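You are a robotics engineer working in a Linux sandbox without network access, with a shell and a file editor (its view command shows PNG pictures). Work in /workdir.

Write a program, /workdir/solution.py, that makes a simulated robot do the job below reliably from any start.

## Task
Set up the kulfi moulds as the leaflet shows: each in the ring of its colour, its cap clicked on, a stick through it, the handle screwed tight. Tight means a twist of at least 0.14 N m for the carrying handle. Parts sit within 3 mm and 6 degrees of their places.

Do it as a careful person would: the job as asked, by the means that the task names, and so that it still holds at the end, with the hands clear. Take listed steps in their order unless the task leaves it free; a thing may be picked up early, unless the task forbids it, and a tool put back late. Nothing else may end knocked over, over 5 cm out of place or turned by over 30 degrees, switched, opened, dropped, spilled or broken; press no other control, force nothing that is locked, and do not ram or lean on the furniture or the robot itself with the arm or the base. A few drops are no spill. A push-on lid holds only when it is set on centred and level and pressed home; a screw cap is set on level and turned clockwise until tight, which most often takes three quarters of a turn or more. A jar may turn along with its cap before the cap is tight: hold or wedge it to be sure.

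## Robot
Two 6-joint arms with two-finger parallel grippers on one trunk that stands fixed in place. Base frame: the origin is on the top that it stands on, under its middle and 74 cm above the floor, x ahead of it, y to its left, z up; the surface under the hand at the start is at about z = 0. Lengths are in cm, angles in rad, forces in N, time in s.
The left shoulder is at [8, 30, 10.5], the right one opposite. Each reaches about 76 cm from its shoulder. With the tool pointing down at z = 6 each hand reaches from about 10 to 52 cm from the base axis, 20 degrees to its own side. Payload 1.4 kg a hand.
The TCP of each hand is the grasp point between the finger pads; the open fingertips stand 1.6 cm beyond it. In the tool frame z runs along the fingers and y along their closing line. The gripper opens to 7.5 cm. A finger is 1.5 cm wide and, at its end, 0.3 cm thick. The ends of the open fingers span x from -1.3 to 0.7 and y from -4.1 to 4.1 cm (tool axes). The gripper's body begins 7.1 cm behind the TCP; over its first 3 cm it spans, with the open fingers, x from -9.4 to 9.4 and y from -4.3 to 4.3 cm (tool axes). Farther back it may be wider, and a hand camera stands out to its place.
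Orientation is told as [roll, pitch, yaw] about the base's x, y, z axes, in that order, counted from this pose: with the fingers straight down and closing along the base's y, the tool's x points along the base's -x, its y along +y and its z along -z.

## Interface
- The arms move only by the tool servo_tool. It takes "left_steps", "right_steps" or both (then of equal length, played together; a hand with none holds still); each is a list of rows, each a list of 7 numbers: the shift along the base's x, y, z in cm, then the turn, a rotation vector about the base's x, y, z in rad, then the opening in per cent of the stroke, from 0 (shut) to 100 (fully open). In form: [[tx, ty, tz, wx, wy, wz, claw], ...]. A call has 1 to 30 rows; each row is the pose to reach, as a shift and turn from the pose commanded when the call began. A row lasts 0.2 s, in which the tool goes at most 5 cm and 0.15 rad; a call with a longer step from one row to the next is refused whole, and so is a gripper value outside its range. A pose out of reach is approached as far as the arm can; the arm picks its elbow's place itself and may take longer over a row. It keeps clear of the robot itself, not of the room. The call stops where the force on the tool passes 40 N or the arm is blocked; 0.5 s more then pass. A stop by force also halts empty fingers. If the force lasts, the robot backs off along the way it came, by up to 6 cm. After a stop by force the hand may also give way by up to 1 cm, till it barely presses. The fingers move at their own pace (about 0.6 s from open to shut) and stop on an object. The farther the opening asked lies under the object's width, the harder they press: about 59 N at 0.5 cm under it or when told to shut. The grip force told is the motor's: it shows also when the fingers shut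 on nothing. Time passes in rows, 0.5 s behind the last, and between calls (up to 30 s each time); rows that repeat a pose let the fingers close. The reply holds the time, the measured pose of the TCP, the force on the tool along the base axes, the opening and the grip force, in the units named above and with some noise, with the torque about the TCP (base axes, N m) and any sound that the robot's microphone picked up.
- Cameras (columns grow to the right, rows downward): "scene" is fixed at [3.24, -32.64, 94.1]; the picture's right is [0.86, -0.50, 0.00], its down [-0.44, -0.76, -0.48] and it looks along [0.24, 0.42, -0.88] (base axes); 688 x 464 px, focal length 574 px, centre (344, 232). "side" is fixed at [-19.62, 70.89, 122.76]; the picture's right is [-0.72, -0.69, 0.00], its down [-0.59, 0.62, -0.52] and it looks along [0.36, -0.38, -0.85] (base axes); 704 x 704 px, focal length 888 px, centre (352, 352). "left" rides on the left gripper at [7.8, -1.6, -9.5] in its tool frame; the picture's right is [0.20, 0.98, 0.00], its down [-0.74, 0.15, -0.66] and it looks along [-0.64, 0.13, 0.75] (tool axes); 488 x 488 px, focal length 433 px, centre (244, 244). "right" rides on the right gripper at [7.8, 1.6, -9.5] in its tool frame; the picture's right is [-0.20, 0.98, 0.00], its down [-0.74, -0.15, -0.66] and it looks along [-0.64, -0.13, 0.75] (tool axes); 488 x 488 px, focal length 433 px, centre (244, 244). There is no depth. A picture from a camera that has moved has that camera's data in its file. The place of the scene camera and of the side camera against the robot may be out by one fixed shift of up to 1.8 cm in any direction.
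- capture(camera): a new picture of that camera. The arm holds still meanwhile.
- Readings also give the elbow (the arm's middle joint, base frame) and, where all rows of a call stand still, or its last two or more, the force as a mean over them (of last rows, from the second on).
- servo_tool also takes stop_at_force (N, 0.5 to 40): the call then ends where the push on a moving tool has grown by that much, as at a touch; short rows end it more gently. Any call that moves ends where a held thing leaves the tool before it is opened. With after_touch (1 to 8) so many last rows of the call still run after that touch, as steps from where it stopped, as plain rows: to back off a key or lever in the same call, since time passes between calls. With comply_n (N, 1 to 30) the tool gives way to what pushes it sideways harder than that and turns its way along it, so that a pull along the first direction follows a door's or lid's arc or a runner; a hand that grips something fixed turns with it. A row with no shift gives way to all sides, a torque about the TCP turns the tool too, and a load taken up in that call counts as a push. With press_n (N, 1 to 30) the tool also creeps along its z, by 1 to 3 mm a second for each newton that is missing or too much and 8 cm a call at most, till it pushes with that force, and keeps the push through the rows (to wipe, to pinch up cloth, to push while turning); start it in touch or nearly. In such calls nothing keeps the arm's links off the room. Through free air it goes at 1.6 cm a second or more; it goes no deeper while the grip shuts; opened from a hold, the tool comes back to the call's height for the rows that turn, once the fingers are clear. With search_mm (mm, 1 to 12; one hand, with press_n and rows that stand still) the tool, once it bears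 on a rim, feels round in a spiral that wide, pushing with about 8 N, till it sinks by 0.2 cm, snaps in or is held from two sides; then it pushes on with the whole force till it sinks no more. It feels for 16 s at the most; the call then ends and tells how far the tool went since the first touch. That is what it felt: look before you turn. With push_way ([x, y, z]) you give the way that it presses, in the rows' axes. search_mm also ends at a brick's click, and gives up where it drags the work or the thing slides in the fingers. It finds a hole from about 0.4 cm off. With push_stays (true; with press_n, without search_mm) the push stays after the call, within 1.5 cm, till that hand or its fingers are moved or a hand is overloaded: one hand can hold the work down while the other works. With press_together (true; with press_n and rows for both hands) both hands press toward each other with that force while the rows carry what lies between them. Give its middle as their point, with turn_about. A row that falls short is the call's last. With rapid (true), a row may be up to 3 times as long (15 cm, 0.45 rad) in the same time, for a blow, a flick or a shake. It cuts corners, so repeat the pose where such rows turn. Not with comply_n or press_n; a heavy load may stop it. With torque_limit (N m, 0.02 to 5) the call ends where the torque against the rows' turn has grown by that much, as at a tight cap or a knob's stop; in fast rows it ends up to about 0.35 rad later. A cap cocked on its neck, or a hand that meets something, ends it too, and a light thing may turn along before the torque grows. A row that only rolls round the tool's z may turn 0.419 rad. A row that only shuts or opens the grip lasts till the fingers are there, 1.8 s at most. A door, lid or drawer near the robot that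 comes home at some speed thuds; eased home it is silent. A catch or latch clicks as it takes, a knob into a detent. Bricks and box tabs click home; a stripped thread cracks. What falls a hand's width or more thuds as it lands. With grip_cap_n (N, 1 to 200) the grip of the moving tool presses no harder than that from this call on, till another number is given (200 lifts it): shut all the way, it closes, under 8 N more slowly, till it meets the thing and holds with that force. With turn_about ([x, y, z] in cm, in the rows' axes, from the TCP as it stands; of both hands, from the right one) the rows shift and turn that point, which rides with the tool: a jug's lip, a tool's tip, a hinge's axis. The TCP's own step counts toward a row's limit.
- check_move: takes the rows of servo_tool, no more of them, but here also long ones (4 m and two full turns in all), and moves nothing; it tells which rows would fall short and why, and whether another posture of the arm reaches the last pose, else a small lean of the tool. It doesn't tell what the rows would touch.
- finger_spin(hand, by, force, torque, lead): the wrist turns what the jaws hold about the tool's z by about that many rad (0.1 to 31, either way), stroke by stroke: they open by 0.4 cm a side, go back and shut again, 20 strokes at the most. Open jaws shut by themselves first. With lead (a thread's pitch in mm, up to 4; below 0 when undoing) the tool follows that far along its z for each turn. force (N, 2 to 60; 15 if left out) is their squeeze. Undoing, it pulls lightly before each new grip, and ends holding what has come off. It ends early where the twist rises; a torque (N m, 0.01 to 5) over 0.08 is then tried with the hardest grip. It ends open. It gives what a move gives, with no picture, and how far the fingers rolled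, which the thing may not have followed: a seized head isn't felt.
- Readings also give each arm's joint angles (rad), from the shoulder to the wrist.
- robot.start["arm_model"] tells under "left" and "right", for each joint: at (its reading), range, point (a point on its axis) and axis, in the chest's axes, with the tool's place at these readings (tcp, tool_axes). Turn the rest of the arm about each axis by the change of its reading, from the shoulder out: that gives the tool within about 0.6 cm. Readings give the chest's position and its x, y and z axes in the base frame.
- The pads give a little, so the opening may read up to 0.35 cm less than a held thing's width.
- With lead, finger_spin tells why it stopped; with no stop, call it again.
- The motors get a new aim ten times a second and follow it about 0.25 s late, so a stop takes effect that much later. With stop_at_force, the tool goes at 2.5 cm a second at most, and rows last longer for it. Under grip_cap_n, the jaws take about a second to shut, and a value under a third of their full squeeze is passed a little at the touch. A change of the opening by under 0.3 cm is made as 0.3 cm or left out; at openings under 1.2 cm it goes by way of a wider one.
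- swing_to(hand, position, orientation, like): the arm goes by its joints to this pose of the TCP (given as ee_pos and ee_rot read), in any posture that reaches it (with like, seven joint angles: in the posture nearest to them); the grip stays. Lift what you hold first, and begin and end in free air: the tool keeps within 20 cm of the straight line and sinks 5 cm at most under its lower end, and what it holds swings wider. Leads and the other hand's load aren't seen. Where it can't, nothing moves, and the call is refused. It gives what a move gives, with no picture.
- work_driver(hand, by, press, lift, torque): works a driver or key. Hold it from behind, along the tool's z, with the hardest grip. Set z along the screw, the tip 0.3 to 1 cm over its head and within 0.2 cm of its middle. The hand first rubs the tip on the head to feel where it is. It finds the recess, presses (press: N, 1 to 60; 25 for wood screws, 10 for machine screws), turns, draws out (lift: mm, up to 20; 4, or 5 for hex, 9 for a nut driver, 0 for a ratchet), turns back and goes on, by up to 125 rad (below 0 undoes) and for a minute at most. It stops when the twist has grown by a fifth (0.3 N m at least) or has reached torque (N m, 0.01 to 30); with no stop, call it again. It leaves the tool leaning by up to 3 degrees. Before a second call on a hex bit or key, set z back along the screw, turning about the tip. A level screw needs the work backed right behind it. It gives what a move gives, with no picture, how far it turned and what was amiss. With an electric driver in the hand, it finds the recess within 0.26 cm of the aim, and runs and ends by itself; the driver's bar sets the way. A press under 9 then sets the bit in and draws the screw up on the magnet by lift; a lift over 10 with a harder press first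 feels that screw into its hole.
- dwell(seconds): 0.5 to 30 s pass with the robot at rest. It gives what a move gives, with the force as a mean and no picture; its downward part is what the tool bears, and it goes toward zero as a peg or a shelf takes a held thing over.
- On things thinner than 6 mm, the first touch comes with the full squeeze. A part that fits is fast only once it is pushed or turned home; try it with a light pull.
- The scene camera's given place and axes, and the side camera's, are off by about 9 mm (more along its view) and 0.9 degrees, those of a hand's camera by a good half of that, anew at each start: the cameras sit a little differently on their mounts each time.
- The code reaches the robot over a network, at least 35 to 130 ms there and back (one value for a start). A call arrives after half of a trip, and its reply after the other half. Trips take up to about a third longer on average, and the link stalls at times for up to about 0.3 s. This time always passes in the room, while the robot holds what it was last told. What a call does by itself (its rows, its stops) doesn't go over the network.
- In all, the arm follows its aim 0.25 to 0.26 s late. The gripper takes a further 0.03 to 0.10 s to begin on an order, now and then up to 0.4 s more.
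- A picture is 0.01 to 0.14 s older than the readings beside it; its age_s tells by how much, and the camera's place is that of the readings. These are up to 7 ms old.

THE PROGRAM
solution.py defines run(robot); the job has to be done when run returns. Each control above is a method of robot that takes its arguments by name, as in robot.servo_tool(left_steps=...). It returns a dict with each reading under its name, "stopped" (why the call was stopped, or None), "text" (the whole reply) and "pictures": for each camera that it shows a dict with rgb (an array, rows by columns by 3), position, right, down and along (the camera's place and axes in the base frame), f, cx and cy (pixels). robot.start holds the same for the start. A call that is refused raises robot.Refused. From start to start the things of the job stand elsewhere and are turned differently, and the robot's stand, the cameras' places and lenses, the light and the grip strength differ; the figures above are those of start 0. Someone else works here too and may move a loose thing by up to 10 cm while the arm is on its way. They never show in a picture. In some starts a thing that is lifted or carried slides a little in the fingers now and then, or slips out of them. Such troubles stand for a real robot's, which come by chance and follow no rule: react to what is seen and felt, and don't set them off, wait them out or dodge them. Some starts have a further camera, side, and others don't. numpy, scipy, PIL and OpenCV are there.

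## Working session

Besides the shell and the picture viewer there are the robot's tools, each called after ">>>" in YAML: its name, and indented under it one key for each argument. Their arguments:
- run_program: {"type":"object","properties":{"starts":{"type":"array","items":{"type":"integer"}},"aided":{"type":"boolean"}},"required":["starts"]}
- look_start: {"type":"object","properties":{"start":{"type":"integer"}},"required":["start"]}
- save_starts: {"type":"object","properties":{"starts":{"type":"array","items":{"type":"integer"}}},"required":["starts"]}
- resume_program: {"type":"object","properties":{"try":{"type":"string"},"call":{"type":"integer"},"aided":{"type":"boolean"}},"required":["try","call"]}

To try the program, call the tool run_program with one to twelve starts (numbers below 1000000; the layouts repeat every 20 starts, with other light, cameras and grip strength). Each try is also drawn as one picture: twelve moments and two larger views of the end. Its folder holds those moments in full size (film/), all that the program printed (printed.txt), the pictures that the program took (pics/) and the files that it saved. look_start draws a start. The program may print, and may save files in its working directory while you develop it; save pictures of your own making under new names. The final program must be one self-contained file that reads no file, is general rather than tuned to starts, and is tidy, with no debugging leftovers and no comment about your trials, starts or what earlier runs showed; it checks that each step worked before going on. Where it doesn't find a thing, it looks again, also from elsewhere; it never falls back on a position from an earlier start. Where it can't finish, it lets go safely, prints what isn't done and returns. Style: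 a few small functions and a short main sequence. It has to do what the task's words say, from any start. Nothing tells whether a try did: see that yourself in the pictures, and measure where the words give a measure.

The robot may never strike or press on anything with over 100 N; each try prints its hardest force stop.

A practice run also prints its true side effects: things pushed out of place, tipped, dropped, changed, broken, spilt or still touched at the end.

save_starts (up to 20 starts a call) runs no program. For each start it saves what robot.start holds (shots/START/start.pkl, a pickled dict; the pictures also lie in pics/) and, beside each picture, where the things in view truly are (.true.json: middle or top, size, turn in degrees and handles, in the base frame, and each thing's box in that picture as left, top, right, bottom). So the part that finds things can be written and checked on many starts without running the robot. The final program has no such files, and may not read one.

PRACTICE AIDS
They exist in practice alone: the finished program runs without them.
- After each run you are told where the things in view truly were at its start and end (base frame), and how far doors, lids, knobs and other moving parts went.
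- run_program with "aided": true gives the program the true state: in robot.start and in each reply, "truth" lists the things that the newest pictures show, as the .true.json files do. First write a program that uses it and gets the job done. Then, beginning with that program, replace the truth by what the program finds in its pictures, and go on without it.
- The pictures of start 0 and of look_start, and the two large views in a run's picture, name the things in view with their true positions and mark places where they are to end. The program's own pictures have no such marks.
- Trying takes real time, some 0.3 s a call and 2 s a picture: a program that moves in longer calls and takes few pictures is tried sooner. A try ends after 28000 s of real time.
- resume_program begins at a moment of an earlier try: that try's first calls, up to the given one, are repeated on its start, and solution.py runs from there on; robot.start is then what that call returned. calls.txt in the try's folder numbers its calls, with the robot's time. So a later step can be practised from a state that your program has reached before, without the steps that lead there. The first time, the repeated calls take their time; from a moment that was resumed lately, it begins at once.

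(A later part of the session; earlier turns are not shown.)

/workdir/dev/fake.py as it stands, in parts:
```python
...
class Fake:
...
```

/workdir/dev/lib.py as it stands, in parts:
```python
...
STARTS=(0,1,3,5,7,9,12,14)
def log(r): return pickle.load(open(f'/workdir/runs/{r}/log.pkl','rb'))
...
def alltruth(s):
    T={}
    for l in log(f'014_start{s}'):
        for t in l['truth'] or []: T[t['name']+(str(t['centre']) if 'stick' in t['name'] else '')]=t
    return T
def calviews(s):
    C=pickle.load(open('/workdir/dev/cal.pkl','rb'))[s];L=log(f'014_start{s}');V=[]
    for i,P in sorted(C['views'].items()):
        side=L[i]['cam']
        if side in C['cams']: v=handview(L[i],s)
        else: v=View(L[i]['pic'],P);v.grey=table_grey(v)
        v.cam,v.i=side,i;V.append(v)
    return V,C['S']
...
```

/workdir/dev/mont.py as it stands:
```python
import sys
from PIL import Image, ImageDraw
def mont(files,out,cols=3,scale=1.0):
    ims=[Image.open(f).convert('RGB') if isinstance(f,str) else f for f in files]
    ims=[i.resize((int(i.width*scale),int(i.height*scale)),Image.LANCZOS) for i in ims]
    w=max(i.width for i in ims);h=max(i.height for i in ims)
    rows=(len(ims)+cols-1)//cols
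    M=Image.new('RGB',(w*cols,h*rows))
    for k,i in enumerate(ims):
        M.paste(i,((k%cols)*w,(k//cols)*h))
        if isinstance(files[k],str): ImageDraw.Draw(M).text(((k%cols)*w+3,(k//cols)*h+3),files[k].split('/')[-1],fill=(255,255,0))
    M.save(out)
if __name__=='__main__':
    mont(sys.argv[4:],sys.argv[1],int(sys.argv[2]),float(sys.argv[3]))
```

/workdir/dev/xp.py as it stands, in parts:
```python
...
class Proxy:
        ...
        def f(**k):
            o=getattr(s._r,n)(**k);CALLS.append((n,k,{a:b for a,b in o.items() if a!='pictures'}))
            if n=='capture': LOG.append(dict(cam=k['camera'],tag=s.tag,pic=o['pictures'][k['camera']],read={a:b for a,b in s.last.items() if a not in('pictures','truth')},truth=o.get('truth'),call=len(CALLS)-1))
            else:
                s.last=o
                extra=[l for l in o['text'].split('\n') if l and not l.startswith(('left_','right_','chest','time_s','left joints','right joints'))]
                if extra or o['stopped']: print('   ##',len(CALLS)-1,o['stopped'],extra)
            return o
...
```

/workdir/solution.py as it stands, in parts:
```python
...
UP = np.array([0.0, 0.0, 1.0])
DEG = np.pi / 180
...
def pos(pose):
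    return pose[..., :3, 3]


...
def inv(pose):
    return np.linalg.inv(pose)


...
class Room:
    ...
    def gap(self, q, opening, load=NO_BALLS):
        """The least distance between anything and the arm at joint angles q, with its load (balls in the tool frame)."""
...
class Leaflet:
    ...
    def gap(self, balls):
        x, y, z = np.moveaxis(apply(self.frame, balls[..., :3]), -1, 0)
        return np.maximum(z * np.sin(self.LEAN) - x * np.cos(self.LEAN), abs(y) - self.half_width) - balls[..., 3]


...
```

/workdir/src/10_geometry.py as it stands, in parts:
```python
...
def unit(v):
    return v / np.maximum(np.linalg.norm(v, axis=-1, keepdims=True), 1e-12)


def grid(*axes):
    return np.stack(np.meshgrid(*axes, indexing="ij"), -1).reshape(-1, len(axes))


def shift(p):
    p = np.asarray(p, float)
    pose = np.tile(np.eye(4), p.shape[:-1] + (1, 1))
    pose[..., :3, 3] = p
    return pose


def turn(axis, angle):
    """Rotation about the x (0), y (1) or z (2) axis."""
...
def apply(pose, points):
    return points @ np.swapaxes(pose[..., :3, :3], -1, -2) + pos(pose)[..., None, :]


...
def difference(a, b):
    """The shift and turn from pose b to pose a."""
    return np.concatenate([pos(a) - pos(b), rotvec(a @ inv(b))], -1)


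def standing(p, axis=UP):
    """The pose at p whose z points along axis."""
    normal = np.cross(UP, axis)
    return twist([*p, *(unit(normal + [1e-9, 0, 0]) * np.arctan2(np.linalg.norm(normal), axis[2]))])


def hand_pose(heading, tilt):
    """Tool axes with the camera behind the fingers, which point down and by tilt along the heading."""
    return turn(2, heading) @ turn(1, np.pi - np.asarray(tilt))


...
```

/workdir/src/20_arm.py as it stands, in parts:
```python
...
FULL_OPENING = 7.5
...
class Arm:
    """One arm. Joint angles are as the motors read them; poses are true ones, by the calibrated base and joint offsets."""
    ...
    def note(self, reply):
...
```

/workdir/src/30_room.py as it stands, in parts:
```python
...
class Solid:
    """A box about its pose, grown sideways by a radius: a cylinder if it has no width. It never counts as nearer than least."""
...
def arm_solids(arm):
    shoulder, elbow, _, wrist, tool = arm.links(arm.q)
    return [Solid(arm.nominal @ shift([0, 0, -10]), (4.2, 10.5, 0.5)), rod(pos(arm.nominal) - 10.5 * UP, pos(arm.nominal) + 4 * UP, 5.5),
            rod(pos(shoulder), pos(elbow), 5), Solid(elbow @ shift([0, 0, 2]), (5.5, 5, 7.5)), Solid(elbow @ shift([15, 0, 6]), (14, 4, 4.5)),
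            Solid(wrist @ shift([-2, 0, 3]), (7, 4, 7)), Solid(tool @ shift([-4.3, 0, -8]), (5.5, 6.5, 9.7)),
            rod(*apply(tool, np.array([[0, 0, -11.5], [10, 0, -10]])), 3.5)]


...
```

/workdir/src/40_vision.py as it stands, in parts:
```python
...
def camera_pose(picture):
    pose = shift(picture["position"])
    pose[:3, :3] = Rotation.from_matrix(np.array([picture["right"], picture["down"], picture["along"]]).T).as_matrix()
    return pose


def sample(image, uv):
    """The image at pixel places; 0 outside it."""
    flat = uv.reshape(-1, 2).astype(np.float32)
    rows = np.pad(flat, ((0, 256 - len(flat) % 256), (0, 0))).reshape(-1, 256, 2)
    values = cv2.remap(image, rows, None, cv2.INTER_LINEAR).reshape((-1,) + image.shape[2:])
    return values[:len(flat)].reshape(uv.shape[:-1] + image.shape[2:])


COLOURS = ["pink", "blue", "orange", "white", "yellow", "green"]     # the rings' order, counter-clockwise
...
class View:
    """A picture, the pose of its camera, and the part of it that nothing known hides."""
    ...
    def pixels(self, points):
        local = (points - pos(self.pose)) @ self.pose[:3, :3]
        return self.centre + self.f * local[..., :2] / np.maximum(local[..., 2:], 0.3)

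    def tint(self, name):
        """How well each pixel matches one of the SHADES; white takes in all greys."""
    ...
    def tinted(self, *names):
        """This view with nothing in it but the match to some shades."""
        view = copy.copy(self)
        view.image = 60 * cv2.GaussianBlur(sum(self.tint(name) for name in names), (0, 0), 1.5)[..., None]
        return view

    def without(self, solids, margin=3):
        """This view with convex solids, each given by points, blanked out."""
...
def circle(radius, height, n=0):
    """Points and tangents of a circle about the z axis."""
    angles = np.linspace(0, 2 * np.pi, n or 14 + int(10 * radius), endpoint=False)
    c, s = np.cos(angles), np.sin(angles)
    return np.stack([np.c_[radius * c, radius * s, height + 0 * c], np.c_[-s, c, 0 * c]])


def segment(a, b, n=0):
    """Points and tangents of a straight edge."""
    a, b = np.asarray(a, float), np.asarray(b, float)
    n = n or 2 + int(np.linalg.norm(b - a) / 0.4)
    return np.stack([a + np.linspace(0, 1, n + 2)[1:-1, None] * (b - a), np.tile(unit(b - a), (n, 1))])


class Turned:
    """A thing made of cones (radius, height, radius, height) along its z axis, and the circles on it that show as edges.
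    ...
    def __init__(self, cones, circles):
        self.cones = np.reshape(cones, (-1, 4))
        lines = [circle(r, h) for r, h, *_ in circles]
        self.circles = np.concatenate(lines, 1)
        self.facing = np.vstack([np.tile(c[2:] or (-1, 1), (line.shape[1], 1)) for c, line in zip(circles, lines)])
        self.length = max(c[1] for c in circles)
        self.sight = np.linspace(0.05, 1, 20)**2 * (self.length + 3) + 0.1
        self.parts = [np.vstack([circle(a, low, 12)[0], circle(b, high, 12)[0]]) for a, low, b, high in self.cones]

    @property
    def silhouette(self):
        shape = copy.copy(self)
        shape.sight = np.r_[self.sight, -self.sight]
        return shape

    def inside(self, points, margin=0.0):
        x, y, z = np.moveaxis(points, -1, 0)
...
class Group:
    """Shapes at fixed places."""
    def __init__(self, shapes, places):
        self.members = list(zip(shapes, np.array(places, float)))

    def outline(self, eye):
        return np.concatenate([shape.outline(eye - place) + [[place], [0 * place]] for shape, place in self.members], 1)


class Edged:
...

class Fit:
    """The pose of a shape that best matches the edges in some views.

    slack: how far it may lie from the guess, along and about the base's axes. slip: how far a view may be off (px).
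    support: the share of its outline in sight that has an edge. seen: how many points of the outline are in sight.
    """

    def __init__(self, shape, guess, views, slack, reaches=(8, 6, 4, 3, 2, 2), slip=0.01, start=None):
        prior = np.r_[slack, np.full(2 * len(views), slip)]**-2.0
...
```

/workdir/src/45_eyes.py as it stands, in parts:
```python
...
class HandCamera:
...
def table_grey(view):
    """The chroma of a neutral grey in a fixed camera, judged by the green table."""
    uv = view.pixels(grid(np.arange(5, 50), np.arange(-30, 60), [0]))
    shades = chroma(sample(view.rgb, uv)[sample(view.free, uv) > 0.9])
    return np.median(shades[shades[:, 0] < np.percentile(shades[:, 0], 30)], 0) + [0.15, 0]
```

View /workdir/v/m.png

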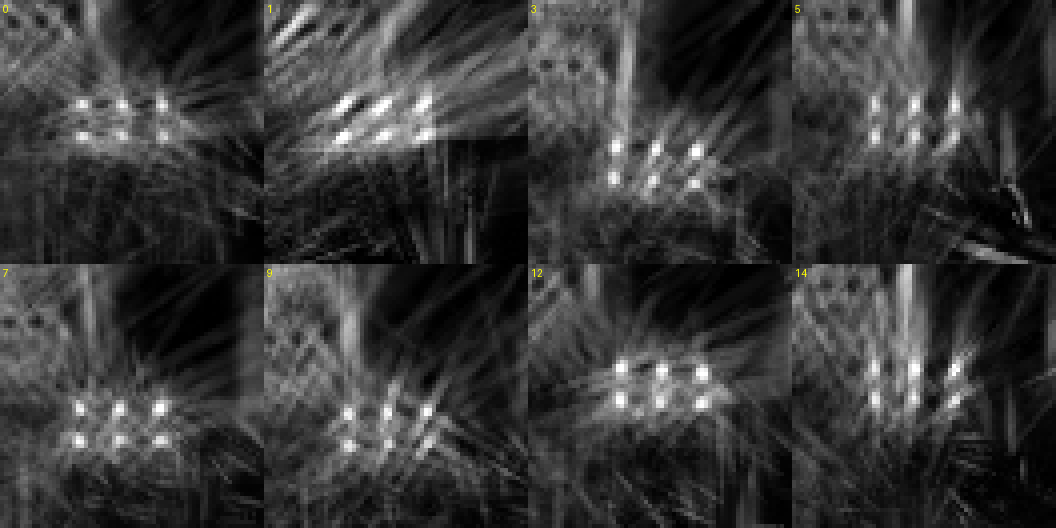

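```bash
cd /workdir && python3 - <<'E'
p='/workdir/src/40_vision.py';s=open(p).read()
s=s.replace('''        self.length = max(c[1] for c in circles)
        self.sight = np.linspace(0.05, 1, 20)**2 * (self.length + 3) + 0.1
        self.parts = [np.vstack([circle(a, low, 12)[0], circle(b, high, 12)[0]]) for a, low, b, high in self.cones]
''','''        self.length = max(c[1] for c in circles)
        low = self.cones[:, 1].min(initial=self.length)
        self.core, self.size = np.outer(low + np.array([0.2, 0.55, 0.9]) * (self.length - low), UP), 0.55 * self.length + 1.5
        self.sight = np.linspace(0.05, 1, 20)**2 * (self.length + 3) + 0.1
        self.flesh = np.vstack([self.core] + [circle(0.6 * (a + share * (b - a)), low + share * (high - low), 6)[0]
                                              for a, low, b, high in self.cones for share in np.linspace(0, 1, 4 + int(high - low))[1:-1]])

    def solids(self, pose):
        cuts = [np.linspace(cone[:2], cone[2:], 2 + int(abs(cone[2] - cone[0]) > 0.7)) for cone in self.cones]
        return [Solid(pose @ shift((low + high) / 2 * UP), (0, 0, (high - low) / 2), max(a, b)) for cut in cuts for (a, low), (b, high) in zip(cut, cut[1:])]
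''')
s=s.replace('''        self.members = list(zip(shapes, np.array(places, float)))
''','''        self.members = list(zip(shapes, np.array(places, float)))
        self.core, self.size = shapes[0].core, np.linalg.norm(places, axis=1).max() + 1

    def inside(self, points, margin=0.0):
        return np.any([shape.inside(points - place, margin) for shape, place in self.members], 0)
''')
s=s.replace('''class Fit:''','''class Slab(Edged):
    """A flat rectangle at some height."""

    def __init__(self, half, top):
        corners = np.array([[1, 1, 1], [-1, 1, 1], [-1, -1, 1], [1, -1, 1], [1, 1, 1]]) * [*half, top]
        super().__init__([segment(a, b, 30) for a, b in zip(corners, corners[1:])])
        self.half, self.core, self.size = np.array(half), top * UP[None], np.hypot(*half)

    def inside(self, points, margin=0.0):
        return (abs(points[..., :2]) < self.half + margin).all(-1)


class Fit:''')
open(p,'w').write(s)
E
cat > src/50_things.py <<'E'


# ---------------------------------------------------------------- shapes

MOULD = Turned([(1.19, 0, 2.19, 7.67), (2.19, 7.67, 2.19, 8.8)], [(1.19, 0), (2.19, 8.8), (2.045, 8.8)])
CAP = Turned([(2.52, 0, 2.52, 1.01), (0.84, 1, 0.84, 1.89)], [(2.52, 0), (2.52, 1.01), (0.84, 1.03), (0.84, 1.89), (0.55, 1.89)])
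STICK = Turned([(0.3, 0, 0.3, 13.5)], [(0.3, 0), (0.3, 13.5)])
HANDLE = Turned([(1.0, 0, 1.0, 1.35), (1.0, 1.35, 0.37, 2.0), (0.37, 2.0, 0.37, 9.7), (0.5, 9.7, 1.5, 10.25), (1.5, 10.25, 1.5, 11.9), (1.5, 11.9, 1.1, 12.2)],
                [(1.0, 0), (1.0, 1.35), (1.5, 10.25), (1.5, 11.9), (1.1, 12.2)])
RING = Turned([], [(2.74, 5, -1, 0.12), (2.74, 4.9, 0.12, 1), (1.96, 5, 0.4, 1), (1.82, 4.6, -1, 0.1)])
PLATE = Turned([], [(10, 4.85, -1, 0.2)])
RING_PLACES = pos(turn(2, np.arange(6) * 60 * DEG) @ shift([7, 0, 0]))
STAND = Group([RING] * 6 + [PLATE], [*RING_PLACES, (0, 0, 0)])
HOLDER_PLACES = grid([-2, 2], [-5, 0, 5], [0.9])
HELD_STICKS = Group([Turned([(0.3, 4, 0.3, 13.5)], [(0.3, 13.5)])] * 6, HOLDER_PLACES)
BOARD = Slab((14.5, 11), 0.9)
LEAFLET, LEAFLET_LEAN = Slab((9.5, 21), 0.2), 28 * DEG


def headings(step, most=180):
    return turn(2, np.arange(-most, most + (most < 180), step) * DEG)


def leaning(tilt, height, step=360):
    """Poses of a thing that leans by tilt toward each heading, with its foot at that height."""
    return list(shift(height * UP) @ headings(step) @ turn(1, tilt * DEG))


# ---------------------------------------------------------------- finding things

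class Overhead:
    """What some views show of a part of the table, as maps at chosen heights."""

    CELL = 0.5

    def __init__(self, views, low, high):
        axes = [np.arange(a, b, self.CELL) for a, b in zip(low[:2], high[:2])]
        self.views, self.places = views, grid(*axes, [0]).reshape(len(axes[0]), -1, 3)
        self.layers, self.maps = {}, {}

    def map(self, shade, z):
        """The weighted votes for a shade, and the weights."""
        if z not in self.layers:
            points = self.places + z * UP
            self.layers[z] = [(view, uv, sample(view.free, uv) * (view.f / 13 / np.linalg.norm(points - pos(view.pose), axis=-1)).clip(0, 1.3)**2)
                              for view in self.views for uv in [view.pixels(points).astype(np.float32)]]
        if (shade, z) not in self.maps:
            self.maps[shade, z] = sum(np.dstack([sample(view.tint(shade), uv) * weight, weight]) for view, uv, weight in self.layers[z]).astype(np.float32)
        return self.maps[shade, z]

    def share(self, shade, cuts):
        """For each place, the share of the shade under masks, given as (height, mask), that are centred on it."""
        votes = sum(cv2.filter2D(self.map(shade, z), -1, mask.astype(np.float32), borderType=cv2.BORDER_CONSTANT) for z, mask in cuts)
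        return votes[..., 0] / (votes[..., 1] + 0.08 * sum(mask.sum() for _, mask in cuts) + 1e-6)

    def window(self, radius):
        steps = np.arange(-round(radius / self.CELL), round(radius / self.CELL) + 1) * self.CELL
        return grid(steps, steps, [0]).reshape(len(steps), -1, 3)

    def likely(self, shape, shade, rests, count=1, allowed=1):
        """The poses at which the shade best fills the shape and not its surroundings."""
        rests = np.array([shift(-apply(rest, shape.core).mean(0) * [1, 1, 0]) @ rest for rest in rests])
        scores, window = [], self.window(shape.size + 1.6)
        for rest in rests:
            heights = np.round(2 * apply(rest, shape.core)[:, 2]) / 2
            cuts = [(z, apply(inv(rest), window + z * UP)) for z in (heights if np.ptp(heights) > 2 else heights[len(heights) // 2:][:1])]
            inner = self.share(shade, [(z, shape.inside(points, 0.1)) for z, points in cuts])
            scores.append(inner - 0.8 * self.share(shade, [(z, shape.inside(points, 1.6) & ~shape.inside(points, 0.5)) for z, points in cuts]))
        scores, poses, alike = np.array(scores) * allowed, [], rests[:, :3, 2] @ rests[:, :3, 2].T > 0.85
        while len(poses) < count and scores.max() > 0.15:
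            k, i, j = np.unravel_index(scores.argmax(), scores.shape)
            poses.append(shift(self.places[i, j]) @ rests[k])
            near = np.linalg.norm(self.places - self.places[i, j], axis=-1) < max(3, shape.size - 5)
            scores[:, near] *= 0.75 * ~alike[k, :, None]
        return poses

    def stand(self, tops):
        """The stand's likeliest pose and its score, from the (height, inner radius, outer radius) at which each ring's colour shows."""
        radii, turns, scores = np.linalg.norm(self.window(5), axis=-1), headings(3), 0
        for shade, place, (z, inner, outer) in zip(COLOURS, RING_PLACES, tops):
            if shade != "white":
                match = self.share(shade, [(z, (radii >= inner) & (radii < outer))]) - self.share(shade, [(z, abs(radii - outer - 1.3) < 0.6)])
                steps = np.round(apply(turns, place[None])[:, 0, :2] / self.CELL).astype(int) + 14
                scores += np.array([np.pad(match.clip(0), 14)[i:, j:][:match.shape[0], :match.shape[1]] for i, j in steps])
        k, i, j = np.unravel_index(scores.argmax(), scores.shape)
        return shift(self.places[i, j]) @ turns[k], scores.max()


def filling(view, shape, shade, pose):
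    """How much of the shape is in sight, and how much of that has the shade."""
    uv = view.pixels(apply(pose, shape.flesh))
    free = sample(view.free, uv)
    return free.mean(), (sample(view.tint(shade), uv) * free).sum() / (free.sum() + 0.5)


def refine(shape, shade, guess, views, slack):
    """Fits a thing of one shade in the views that show it best. Its merit says how well it fits."""
    scales = [view.f / np.linalg.norm(pos(guess) - pos(view.pose)) for view in views]
    worth = [np.prod(filling(view, shape, shade, guess)) * scale for view, scale in zip(views, scales)]
    best = [k for k in np.argsort(worth)[::-1][:4] if worth[k] >= 0.3 * max(worth)]
    views, slip = [views[k] for k in best], 1.5 if len(best) > 1 else 0.01
    reaches = np.round(max(scales[best[0]] / 13, 1) * np.array([12, 8, 5, 4]))
    rough = Fit(shape.silhouette, guess, [view.tinted(shade) for view in views], np.multiply(slack, [1, 1, 0.15, 0.2, 0.2, 1]), reaches, slip)
    fit = Fit(shape, guess, views, slack, (5, 4, 3, 2, 2), slip, rough.x)
    fit.merit = fit.support * np.mean([filling(view, shape, shade, fit.pose)[1] for view in views]) * fit.seen / (fit.seen + 20)
    return fit


def fit_stand(view, guess):
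    """The stand in one view, from a guess that is right to about half a centimetre."""
    slack, scale = [1.5, 1.5, 2.5, 0.07, 0.07, 0.1], view.f / np.linalg.norm(pos(guess) - pos(view.pose))
    rings = Group([Turned([], [(2.74, 5)])] * 6, RING_PLACES)
    rough = Fit(rings, guess, [view.tinted("pink", "blue", "orange", "yellow", "green")], slack, np.round(scale * np.array([0.7, 0.6, 0.45]) + 1))
    return Fit(STAND, guess, [view], slack, (5, 4, 3, 3, 2, 2, 2), start=rough.x)
E
cat > dev/g3.py <<'E'
exec(open('dev/lib.py').read())
from fake import Fake
TOPS=[(5,1.8,2.8)]*6
for s in STARTS:
    L=log(f'014_start{s}');t=alltruth(s)['kulfi stand'];S=shift([*t['centre'][:2],0])@turn(2,(t['yaw']+120)*DEG);R=Fake(s);line='';t0=time.time()
    cams={side:HandCamera(Arm(R,side)) for side in('left','right')}
    for i,l in enumerate(L[:-1]):
        if l['cam'] in cams:
            v=cams[l['cam']].view(l['pic'],7.5)
            if sample(v.free,v.pixels(apply(S,RING_PLACES+5*UP))).sum()<4: continue
            O=Overhead([v],pos(S)-20,pos(S)+20)
        else:
            v=View(l['pic'],camera_pose(l['pic']));v.grey=table_grey(v);O=Overhead([v],(0,-50),(60,50))
        g,sc=O.stand(TOPS);f=fit_stand(v,g);line+=f"{l['cam'][:2]} {sc:.1f},{f.support:.2f}"+(f" d{difference(f.pose,S)[[0,1,2,5]]}" if l['cam'] not in cams else '')+' | '
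    print(s,line,round(time.time()-t0,1))
E
python3 dev/g3.py
```

```text
0 sc 3.2,0.94 d[-2.69 -0.11  1.34 -0.01] | si 2.5,0.61 d[-0.44  1.98  0.32  0.01] | le 2.5,0.89 | le 3.1,0.84 | le 3.5,0.84 | le 2.3,0.90 | le 2.7,0.88 | le 3.8,0.87 | le 2.9,0.85 | le 3.3,0.86 | ri 2.9,0.92 | ri 1.5,0.39 | ri 2.0,0.92 | ri 3.7,0.93 | ri 1.5,0.92 | ri 3.8,0.93 | ri 3.6,0.91 | ri 2.3,0.89 |  1.2
1 sc 0.8,0.40 d[ 20.52 -22.16  -0.82  -0.25] | si 1.7,0.53 d[ 0.85  0.66 -0.33  0.01] | le 3.2,0.84 | le 3.4,0.83 | le 3.5,0.83 | le 3.0,0.85 | le 2.4,0.86 | le 3.4,0.84 | le 2.8,0.84 | le 1.4,0.46 | le 2.4,0.82 | ri 2.7,0.91 | ri 3.2,0.94 | ri 3.7,0.87 | ri 2.7,0.36 | ri 2.6,0.39 |  1.1
3 sc 3.4,0.92 d[ 1.35 -0.03  1.53  0.  ] | si 3.3,0.93 d[ 2.54  0.92  1.88 -0.01] | le 3.5,0.86 | le 3.6,0.83 | le 3.8,0.84 | le 3.4,0.85 | le 3.4,0.84 | ri 3.9,0.92 | ri 3.8,0.93 | ri 3.5,0.93 | ri 3.2,0.92 | ri 3.9,0.91 | ri 3.3,0.92 | ri 3.5,0.88 |  1.0
5 sc 3.1,0.94 d[-3.2   1.36  0.1   0.02] | si 1.2,0.52 d[ 0.47  1.57 -0.14  0.  ] | le 3.1,0.83 | le 2.0,0.86 | le 3.0,0.90 | le 3.6,0.81 | le 3.0,0.86 | le 2.2,0.86 | ri 3.9,0.92 | ri 3.7,0.91 | ri 3.7,0.90 | ri 3.9,0.92 | ri 3.6,0.89 | ri 3.8,0.92 |  1.0
7 sc 2.3,0.85 d[-0.95 -1.98  0.81 -0.02] | si 3.1,0.90 d[-0.51 -1.51  0.94 -0.  ] | le 3.4,0.88 | le 3.5,0.93 | le 3.2,0.87 | le 3.2,0.89 | le 2.9,0.86 | le 2.9,0.86 | ri 3.5,0.93 | ri 3.7,0.93 | ri 1.9,0.89 | ri 2.5,0.89 | ri 2.9,0.92 | ri 3.5,0.91 | ri 3.7,0.89 | ri 3.2,0.90 |  1.1
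9 sc 3.4,0.94 d[-1.19  1.26 -0.07 -0.  ] | si 3.0,0.88 d[-0.9   0.88  0.83 -0.  ] | le 3.0,0.83 | le 3.7,0.86 | le 2.9,0.81 | le 2.5,0.80 | ri 2.8,0.92 | ri 3.9,0.92 | ri 3.9,0.93 | ri 3.8,0.93 | ri 3.8,0.89 | ri 3.8,0.93 | ri 3.7,0.93 |  1.0
12 sc 2.3,0.80 d[-3.09  0.86 -0.06  0.01] | si 3.9,0.94 d[-0.15 -0.74  0.84 -0.  ] | le 3.6,0.82 | le 3.3,0.90 | le 2.5,0.86 | le 2.2,0.84 | le 2.3,0.77 | le 2.9,0.79 | ri 3.3,0.90 | ri 3.8,0.93 | ri 2.7,0.92 | ri 3.0,0.94 | ri 3.4,0.95 | ri 3.0,0.94 | ri 3.9,0.92 | ri 3.6,0.90 |  1.2
14 sc 2.4,0.89 d[ 2.79  0.99  0.47 -0.01] | si 1.4,0.43 d[ 2.33  1.69 -0.   -0.  ] | le 4.1,0.84 | le 4.0,0.88 | le 4.1,0.92 | le 3.7,0.81 | le 4.0,0.82 | le 4.0,0.88 | ri 4.0,0.94 | ri 3.6,0.92 | ri 4.1,0.94 | ri 3.6,0.92 | ri 3.7,0.93 | ri 3.6,0.94 |  1.0
```

```bash
cd /workdir && cat > src/60_scene.py <<'E'


# ---------------------------------------------------------------- the parts and the scene

def grip_poses(heights, tilts, depth=0.0):
    """Tool poses in a part's frame: the point of its axis at each height lies by depth beyond the TCP."""
    return np.array([shift(height * UP) @ hand_pose(0, tilt * DEG) @ shift([0.2, 0, -depth]) for height in heights for tilt in tilts])


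def axis_balls(*balls):
    return np.array([[0, 0, height, radius] for height, radius in balls], float)


class Part:
    """A loose part. Its pose has its foot for origin and its axis for z.

    entry is the height of its foot where it meets its seat, seat the height at which the hand lets go of it.
    """

    lift, best_tilt, opening = 5.5, 15, FULL_OPENING

    def __init__(self, shade, ring=None):
        self.shade, self.ring = shade, ring
        self.pose, self.done, self.tries = None, False, 0

    def __str__(self):
        return type(self).__name__.lower() if self.ring is None else f"{COLOURS[self.ring]} {type(self).__name__.lower()}"

    @property
    def lying(self):
        return self.pose[2, 2] < 0.6

    @property
    def middle(self):
        return pos(self.pose @ shift(self.shape.length / 2 * UP))

    @property
    def grips(self):
        return self.lying_grips if self.lying else self.standing_grips

    def approach(self, tools):
        """From where the open hand comes in to these poses."""
        return 5 * unit(UP - tools[..., :3, 1] * tools[..., 2:3, 1])


class Mould(Part):
    shape, balls = MOULD, axis_balls((1, 1.4), (3, 1.6), (5, 1.9), (7.3, 2.4))
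    rests = leaning(0, 0.45) + leaning(83, 1.6, 18) + leaning(28, 0.8, 45)
    standing_grips = grip_poses([7.5], [5, 15, 25, 35, 45, -15, -30])
    lying_grips = grip_poses([7.2], [48, 55, 62, 70, 83, 96, 110, -48, -55, -62, -70, -83, -96, -110], 0.2)
    widths, force, entry, seat, best_tilt = (3.7, 4.7), 15, 5.0, 0.7, 22


class Cap(Part):
    shape, balls = CAP, np.c_[circle(1.6, 0.6, 6)[0], np.full(6, 1.0)]
    rests = leaning(0, 0.45)
    standing_grips = lying_grips = grip_poses([0.62], [0, 10, 20, 30, 40, -12], 1.15)
    widths, force, entry, seat, best_tilt = (4.6, 5.3), 30, 9.5, 8.7, 12


class Stick(Part):
    shape, balls = STICK, axis_balls(*[(height, 0.4) for height in np.arange(0.3, 13.5, 1.6)])
    rests = leaning(90, 0.7, 6)
    standing_grips = grip_poses([6.2, 7.0], [22, 30, 38, 46, 54], 0.3)
    lying_grips = grip_poses([6.5], [48, 55, 62, -48, -55, -62], 1.3)
    widths, force, entry, seat, best_tilt, opening, lift = (0.3, 0.9), 12, 10.6, 7.6, 25, 3.0, 4.5

    def approach(self, tools):
        return super().approach(tools) if self.lying else -4.5 * tools[..., :3, 2]


class Handle(Part):
    shape, balls = HANDLE, axis_balls((0.8, 1.2), (3, 0.5), (5, 0.5), (7, 0.5), (9, 0.6), (11, 1.8))
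    rests = leaning(87.5, 1.4, 8) + leaning(0, 0.45)
    standing_grips = grip_poses([11.1], [0, 8, 16, 24, 32], -0.3)
    lying_grips = grip_poses([5.8, 7.2], [50, 56, 62, 68, 76, 90, 104, -50, -56, -62, -68, -76, -90, -104], 0.95)
    force, entry, seat, best_tilt, opening = 30, 6.6, 5.6, 8, 5.5

    @property
    def widths(self):
        return (0.4, 1.1) if self.lying else (2.6, 3.3)


TABLE = Solid(shift([30, 0, -10.5]), (200, 200, 10))     # floors count half a centimetre low, so that fingertips may reach them


class Scene:
    """Where everything is, as far as it is known."""

    def __init__(self):
        self.moulds, self.caps = ([kind(shade, ring) for ring, shade in enumerate(COLOURS)] for kind in (Mould, Cap))
        self.sticks, self.handle = [Stick("wood") for _ in COLOURS], Handle("white")
        self.parts = self.moulds + self.caps + self.sticks + [self.handle]
        self.stand, self.boards, self.fixtures, self.clutter, self.spots = None, [], [], [], None

    def floor(self, points):
        return 0.9 * np.any([board.gap(points * [1, 1, 0]) < 0 for board in self.boards] + [points[..., 0] > np.inf], 0)

    def things(self, *but):
        """The solids that stand on the table."""
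        stand = [] if self.stand is None else [Solid(self.stand @ shift(2.5 * UP), (0, 0, 2.5), 10), Solid(self.stand @ shift(5.8 * UP), (0, 0, 0.8), 1)]
        return self.fixtures + stand + [solid for part in self.parts if part.pose is not None and part not in but for solid in part.shape.solids(part.pose)]

    def solids(self, *but):
        return [TABLE] + POLE + self.boards + self.clutter + self.things(*but)

    def home(self, ring, height):
        return shift(pos(self.stand @ shift(height * UP + (0 if ring is None else RING_PLACES[ring]))))

    @property
    def tops(self):
        """The height and radii at which each ring's colour shows from above."""
        return [(10, 0.8, 2.5) if cap.done else (9, 0, 2.3) if mould.done else (5, 1.8, 2.8) for mould, cap in zip(self.moulds, self.caps)]

    def unhidden(self, views, point, *but):
        """The views without the things that stand in front of a point."""
        solids = self.things(*but)
        for view in views:
            eye = pos(view.pose)
            sight = np.linspace(eye, point, 30)
            yield view.without([solid.corners for solid in solids
                                if np.linalg.norm(pos(solid.pose) - eye) < np.linalg.norm(point - eye) and solid.gap(sight).min() < 7])

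    def resting(self, shape, guess):
        """The poses near a guess in which a shape rests on the table or the boards."""
        if guess[2, 2] > 0.99:
            foot = pos(guess) * [1, 1, 0]
            rim = circle(shape.cones[0, 0] + 0.3, 0, 12)[0]
            floors = self.floor(foot + rim)
            slope = unit(floors @ rim)
            poses = [shift(foot + z * UP) for z in np.unique(floors)]
            return poses + [standing(foot + z * UP, unit(UP - rise * slope)) for z, rise in ((0.6, 0.22), (0.9, 0.36)) if np.ptp(floors) and shape is CAP]
        if guess[2, 2] > 0.6:
            return [guess]
        ends = apply(guess, np.outer([0.05, 0.93], shape.length * UP))
        ends[:, 2] = self.floor(ends) + [shape.cones[0, 0], shape.cones[:, 2].max()]
        return [standing(ends[0] - 0.05 * shape.length * unit(ends[1] - ends[0]), unit(ends[1] - ends[0]))]

    def search(self, part, overhead, count=3):
        """The fit of a part that is best in the overhead's views, or None."""
        points = overhead.places + 1.5 * UP
        allowed = np.min([solid.gap(points) for solid in POLE + self.things(part)], 0) > 0.5
        fits = []
        for guess in overhead.likely(part.shape, part.shade, part.rests, count, allowed):
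            views = sorted(overhead.views, key=lambda view: -np.prod(filling(view, part.shape, part.shade, guess)) * view.f / np.linalg.norm(pos(view.pose) - pos(guess)))
            views = list(self.unhidden(views[:6], apply(guess, part.shape.core)[1], part))
            for pose in self.resting(part.shape, guess):
                loose = 0.003 if pose[2, 2] > 0.999 else 0.04
                fits.append(refine(part.shape, part.shade, pose, views, (1.5, 1.5, 0.02, loose, loose, 0.2)))
        return max(fits, key=lambda fit: fit.merit, default=None)

    def map_fixtures(self, overhead):
        """Finds the boards, the leaflet, the sticks in their holder, and whatever else takes up room."""
        def fitted(shape, shade, guess):
            return Fit(shape, guess, [view.tinted(shade) for view in overhead.views], (1, 1, 0.005, 1e-4, 1e-4, 0.05), (10, 7, 5, 4)).pose

        self.boards = [Solid(fitted(BOARD, "wood", guess), (*BOARD.half, 0.4)) for guess in overhead.likely(BOARD, "wood", headings(4, 12), 2)]
        beyond = overhead.places[..., 0] > pos(self.stand)[0] + 12
        self.fixtures = []
        for guess in overhead.likely(LEAFLET, "white", headings(4, 16), 1, beyond):
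            edge = fitted(LEAFLET, "table", guess) @ shift([-LEAFLET.half[0], 0, 0])
            self.fixtures.append(Solid(edge @ turn(1, LEAFLET_LEAN) @ shift([1, 0, 15]), (1, LEAFLET.half[1], 16)))
            self.fixtures.append(Solid(edge @ shift([11, 0, 1]), (10, LEAFLET.half[1], 1)))
        for guess in overhead.likely(HELD_STICKS, "upright", headings(3, 15), 1, self.floor(overhead.places) > 0):
            holder = Fit(HELD_STICKS, guess, overhead.views, (0.5, 0.5, 0.005, 1e-4, 1e-4, 0.05), (4, 3, 3, 2), 1.5).pose
            self.fixtures.append(Solid(holder @ shift(2.2 * UP), (4, 7.5, 2.2)))
            for stick, place in zip(self.sticks, HOLDER_PLACES):
                stick.pose = shift(pos(holder @ shift(place)))
        self.map_clutter(overhead)

    def map_clutter(self, overhead):
        table, wood = overhead.map("table", 0.5), overhead.map("wood", 0.5)
        seen, known = table[..., 1] > 0.2, np.min([solid.gap(overhead.places + 0.3 * UP) for solid in self.solids()[1:]], 0) < 1.5
        covered = cv2.morphologyEx((seen & ~known & (table[..., 0] < 0.15 * table[..., 1])).astype(np.uint8), cv2.MORPH_OPEN, np.ones((14, 14)))
        count, labels = cv2.connectedComponents(covered)
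        self.clutter = []
        for label in range(1, count):
            middle, size, angle = cv2.minAreaRect(overhead.places[labels == label][:, :2].astype(np.float32))
            pose, half = shift([*middle, 0]) @ turn(2, angle * DEG), np.divide(size, 2)
            self.clutter += [Solid(pose, (*half, 2.5)), Solid(pose, (*half + 1, 11), least=0.4)]
        bare = seen & (table[..., 0] + wood[..., 0] > 0.6 * table[..., 1])
        self.spots = overhead.places[::4, ::4][cv2.blur(bare.astype(np.float32), (14, 14))[::4, ::4] > 0.95]

    def free_spots(self, part):
        """Poses for a part to stand in, on level ground, and how much room each has."""
        floors = self.floor(self.spots[:, None] + circle(3.5, 0, 12)[0])
        spots = (self.spots + floors[:, :1] * UP)[np.ptp(floors, axis=1) == 0]
        return shift(spots), np.min([solid.gap(spots + 1.5 * UP) for solid in POLE + self.clutter + self.things(part)], 0)
E
cat >> dev/lib.py <<'E'
def robotless(s):
    """calibrated survey views with the arms blanked"""
    from fake import Fake
    C=pickle.load(open('/workdir/dev/cal.pkl','rb'))[s];L=log(f'014_start{s}');V,S=calviews(s);R=Fake(s);out=[]
    for v in V:
        sol=list(POLE)
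        for side in('left','right'):
            A=Arm(R,side);A.base,A.offset,_=C['cams'][side];A.note(L[v.i]['read']);sol+=arm_solids(A)[:3 if side==v.cam else 99]
        out.append(v.without([x.corners for x in sol]))
    return out,S
E
cat > dev/g4.py <<'E'
exec(open('dev/lib.py').read())
ims=[];SC={}
for s in STARTS:
    V,S=robotless(s);T=alltruth(s);t0=time.time();O=Overhead(V,(-4,S[1,3]-55),(68,S[1,3]+58));sc=Scene();sc.stand=S;sc.map_fixtures(O);t1=time.time()-t0
    st=np.array([t['centre'][:2] for n,t in T.items() if 'stick' in n]);print(s,'sticks',max(np.linalg.norm(st-pos(k.pose)[:2],axis=1).min() for k in sc.sticks).round(2),'t',round(t1,1))
    for parts,name in((sc.moulds,' kulfi mould'),(sc.caps,' mould cap'),([sc.handle],'')):
        line='   '
        for p in sorted(parts,key=lambda p:p.shade=='white'):
            f=sc.search(p,O,6 if p.shade=='white' else 3);t=T.get(p.shade+name)
            if not f: line+='NONE | ';continue
            p.pose=f.pose;m=p.middle;tilt=np.arccos(f.pose[2,2])/DEG
            line+=f"{p.shade[0]} {f.merit:.2f} "+(f"e{np.linalg.norm((m-t['centre'])[:2]):.1f},{m[2]-t['centre'][2]:+.1f},{tilt-t['tilt']:+.0f} | " if t else f'{m.round(0).astype(int)[:2]}{tilt:.0f} | ')
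        print(line)
    print('   t',round(time.time()-t0,1));SC[s]=sc
    def sh(n,z): m=O.map(n,z);return m[...,0]/(m[...,1]+1e-3)
    im=cv2.resize((np.dstack([sh('wood',.5),sh('table',.5),sh('white',.5)]).clip(0,1)[::-1,::-1]*160).astype(np.uint8),None,fx=3,fy=3)
    px=lambda p:np.round((O.places[-1,-1,:2]+.25-p[:,:2])[:,::-1]*6).astype(np.int32)
    for x in sc.solids()[1:]: cv2.polylines(im,[cv2.convexHull(px(x.corners))],True,(255,255,255),1)
    for p in px(sc.spots): cv2.circle(im,tuple(p.tolist()),1,(255,255,0),-1)
    ims.append(label(Image.fromarray(im),str(s)))
mont(ims,'v/m.png',2,1);pickle.dump(SC,open('/tmp/sc.pkl','wb'))
E
python3 dev/g4.py
```

```text
0 sticks 0.35 t 1.9
   p 0.71 e0.1,-0.0,+0 | b 0.41 e1.4,+0.0,+0 | o 0.68 e0.2,-0.0,+0 | y 0.67 e0.1,-0.0,+0 | g 0.72 e0.2,-0.1,+1 | w 0.73 e0.1,+0.0,+0 | 
   p 0.72 e0.1,-0.1,+0 | b 0.80 [36 -4]0 | o 0.69 [18  6]17 | y 0.68 e0.1,-0.1,+0 | g 0.72 e0.3,+0.1,-0 | w 0.71 [ 35 -15]17 | 
   w 0.05 [-3  8]0 | 
   t 7.7
1 sticks 0.31 t 1.8
   p 0.78 e0.4,-0.0,+0 | b 0.81 e0.2,-0.0,-0 | o 0.68 e0.3,-0.0,+0 | y 0.66 e0.1,-0.0,+0 | g 0.75 e1.3,-0.9,+1 | w 0.59 e0.1,-0.0,+0 | 
   p 0.23 e85.9,-0.1,+0 | b 0.81 [ 31 -43]0 | o 0.76 [ 23 -36]1 | y 0.71 e0.1,-0.1,+0 | g 0.77 e0.2,+0.2,-1 | w 0.76 [ 31 -36]0 | 
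   w 0.03 [57 14]0 | 
   t 7.2
3 sticks 0.42 t 1.9
   p 0.74 e0.2,+0.0,+0 | b 0.64 e0.1,-0.0,+0 | o 0.72 e0.5,-0.9,+0 | y 0.68 e0.2,-0.0,+0 | g 0.73 e0.3,-0.2,+1 | w 0.44 e14.4,-3.4,+81 | 
   p 0.80 e0.3,-0.1,+0 | b 0.82 [25 -8]0 | o 0.76 [17  0]0 | y 0.80 e0.4,+0.2,-1 | g 0.80 e0.3,-0.0,+0 | w 0.69 [29  0]0 | 
   w 0.24 [14 48]0 | 
   t 7.5
5 sticks 0.09 t 1.7
   p 0.65 e0.1,+0.0,+0 | b 0.67 e0.2,-0.0,+1 | o 0.73 e0.4,-0.0,-1 | y 0.70 e0.1,+0.0,+0 | g 0.62 e0.2,-0.0,+0 | w 0.80 e0.1,+0.0,-1 | 
   p 0.73 e0.4,-0.1,+0 | b 0.79 [ 35 -13]0 | o 0.70 [17 -4]15 | y 0.78 e0.1,-0.1,+0 | g 0.75 e0.2,-0.0,-1 | w 0.69 [39 -4]1 | 
   w 0.56 [49 25]88 | 
   t 7.2
7 sticks 0.02 t 1.8
   p 0.73 e0.1,+0.0,+0 | b 0.50 e0.2,-0.0,+0 | o 0.78 e0.5,-0.3,+3 | y 0.65 e0.1,+0.0,+0 | g 0.80 e0.4,-0.1,+0 | w 0.69 e0.1,+0.0,+0 | 
   p 0.76 e0.3,+0.0,-1 | b 0.78 [30 -3]0 | o 0.63 [17 -1]0 | y 0.78 e0.3,-0.1,-1 | g 0.76 e0.1,+0.1,-0 | w 0.53 [ 37 -21]16 | 
   w 0.56 [41 31]94 | 
   t 7.8
9 sticks 0.04 t 1.9
   p 0.74 e0.2,+0.0,+0 | b 0.43 e0.8,+0.0,+0 | o 0.63 e0.2,-0.0,+0 | y 0.59 e0.4,+0.0,-5 | g 0.78 e2.5,-0.9,+0 | w 0.74 e0.2,+0.0,+0 | 
   p 0.63 e0.2,-0.5,-12 | b 0.82 e0.1,-0.0,+0 | o 0.81 [15  5]0 | y 0.75 e0.6,-0.1,+0 | g 0.80 e0.1,-0.1,+0 | w 0.71 [ 36 -16]15 | 
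   w 0.35 [36 58]83 | 
   t 7.3
12 sticks 0.12 t 1.8
   p 0.61 e0.9,+0.0,+0 | b 0.65 e0.4,-0.0,+0 | o 0.62 e0.5,-0.0,+0 | y 0.72 e0.3,-0.0,+0 | g 0.53 e0.8,-0.0,+0 | w 0.64 e0.3,+0.0,+1 | 
   p 0.71 e0.8,-0.0,+0 | b 0.76 [ 30 -10]0 | o 0.73 [16  0]12 | y 0.72 e0.4,-0.3,+1 | g 0.77 e0.3,-0.0,+0 | w 0.57 [31 -3]0 | 
   w 0.31 [26 37]0 | 
   t 7.1
14 sticks 0.15 t 1.5
   p 0.76 e0.0,-0.1,-1 | b 0.61 e0.1,-0.0,+0 | o 0.67 e0.1,-0.0,+0 | y 0.76 e0.2,-0.1,+1 | g 0.69 e0.0,-0.0,+0 | w 0.72 e0.2,-0.0,+0 | 
   p 0.78 e0.0,-0.1,+0 | b 0.78 [24 -4]0 | o 0.77 [ 23 -20]0 | y 0.76 e0.1,-0.1,+0 | g 0.70 e0.2,-0.1,+0 | w 0.74 [33 -5]0 | 
   w 0.52 [38 29]90 | 
   t 6.6
```

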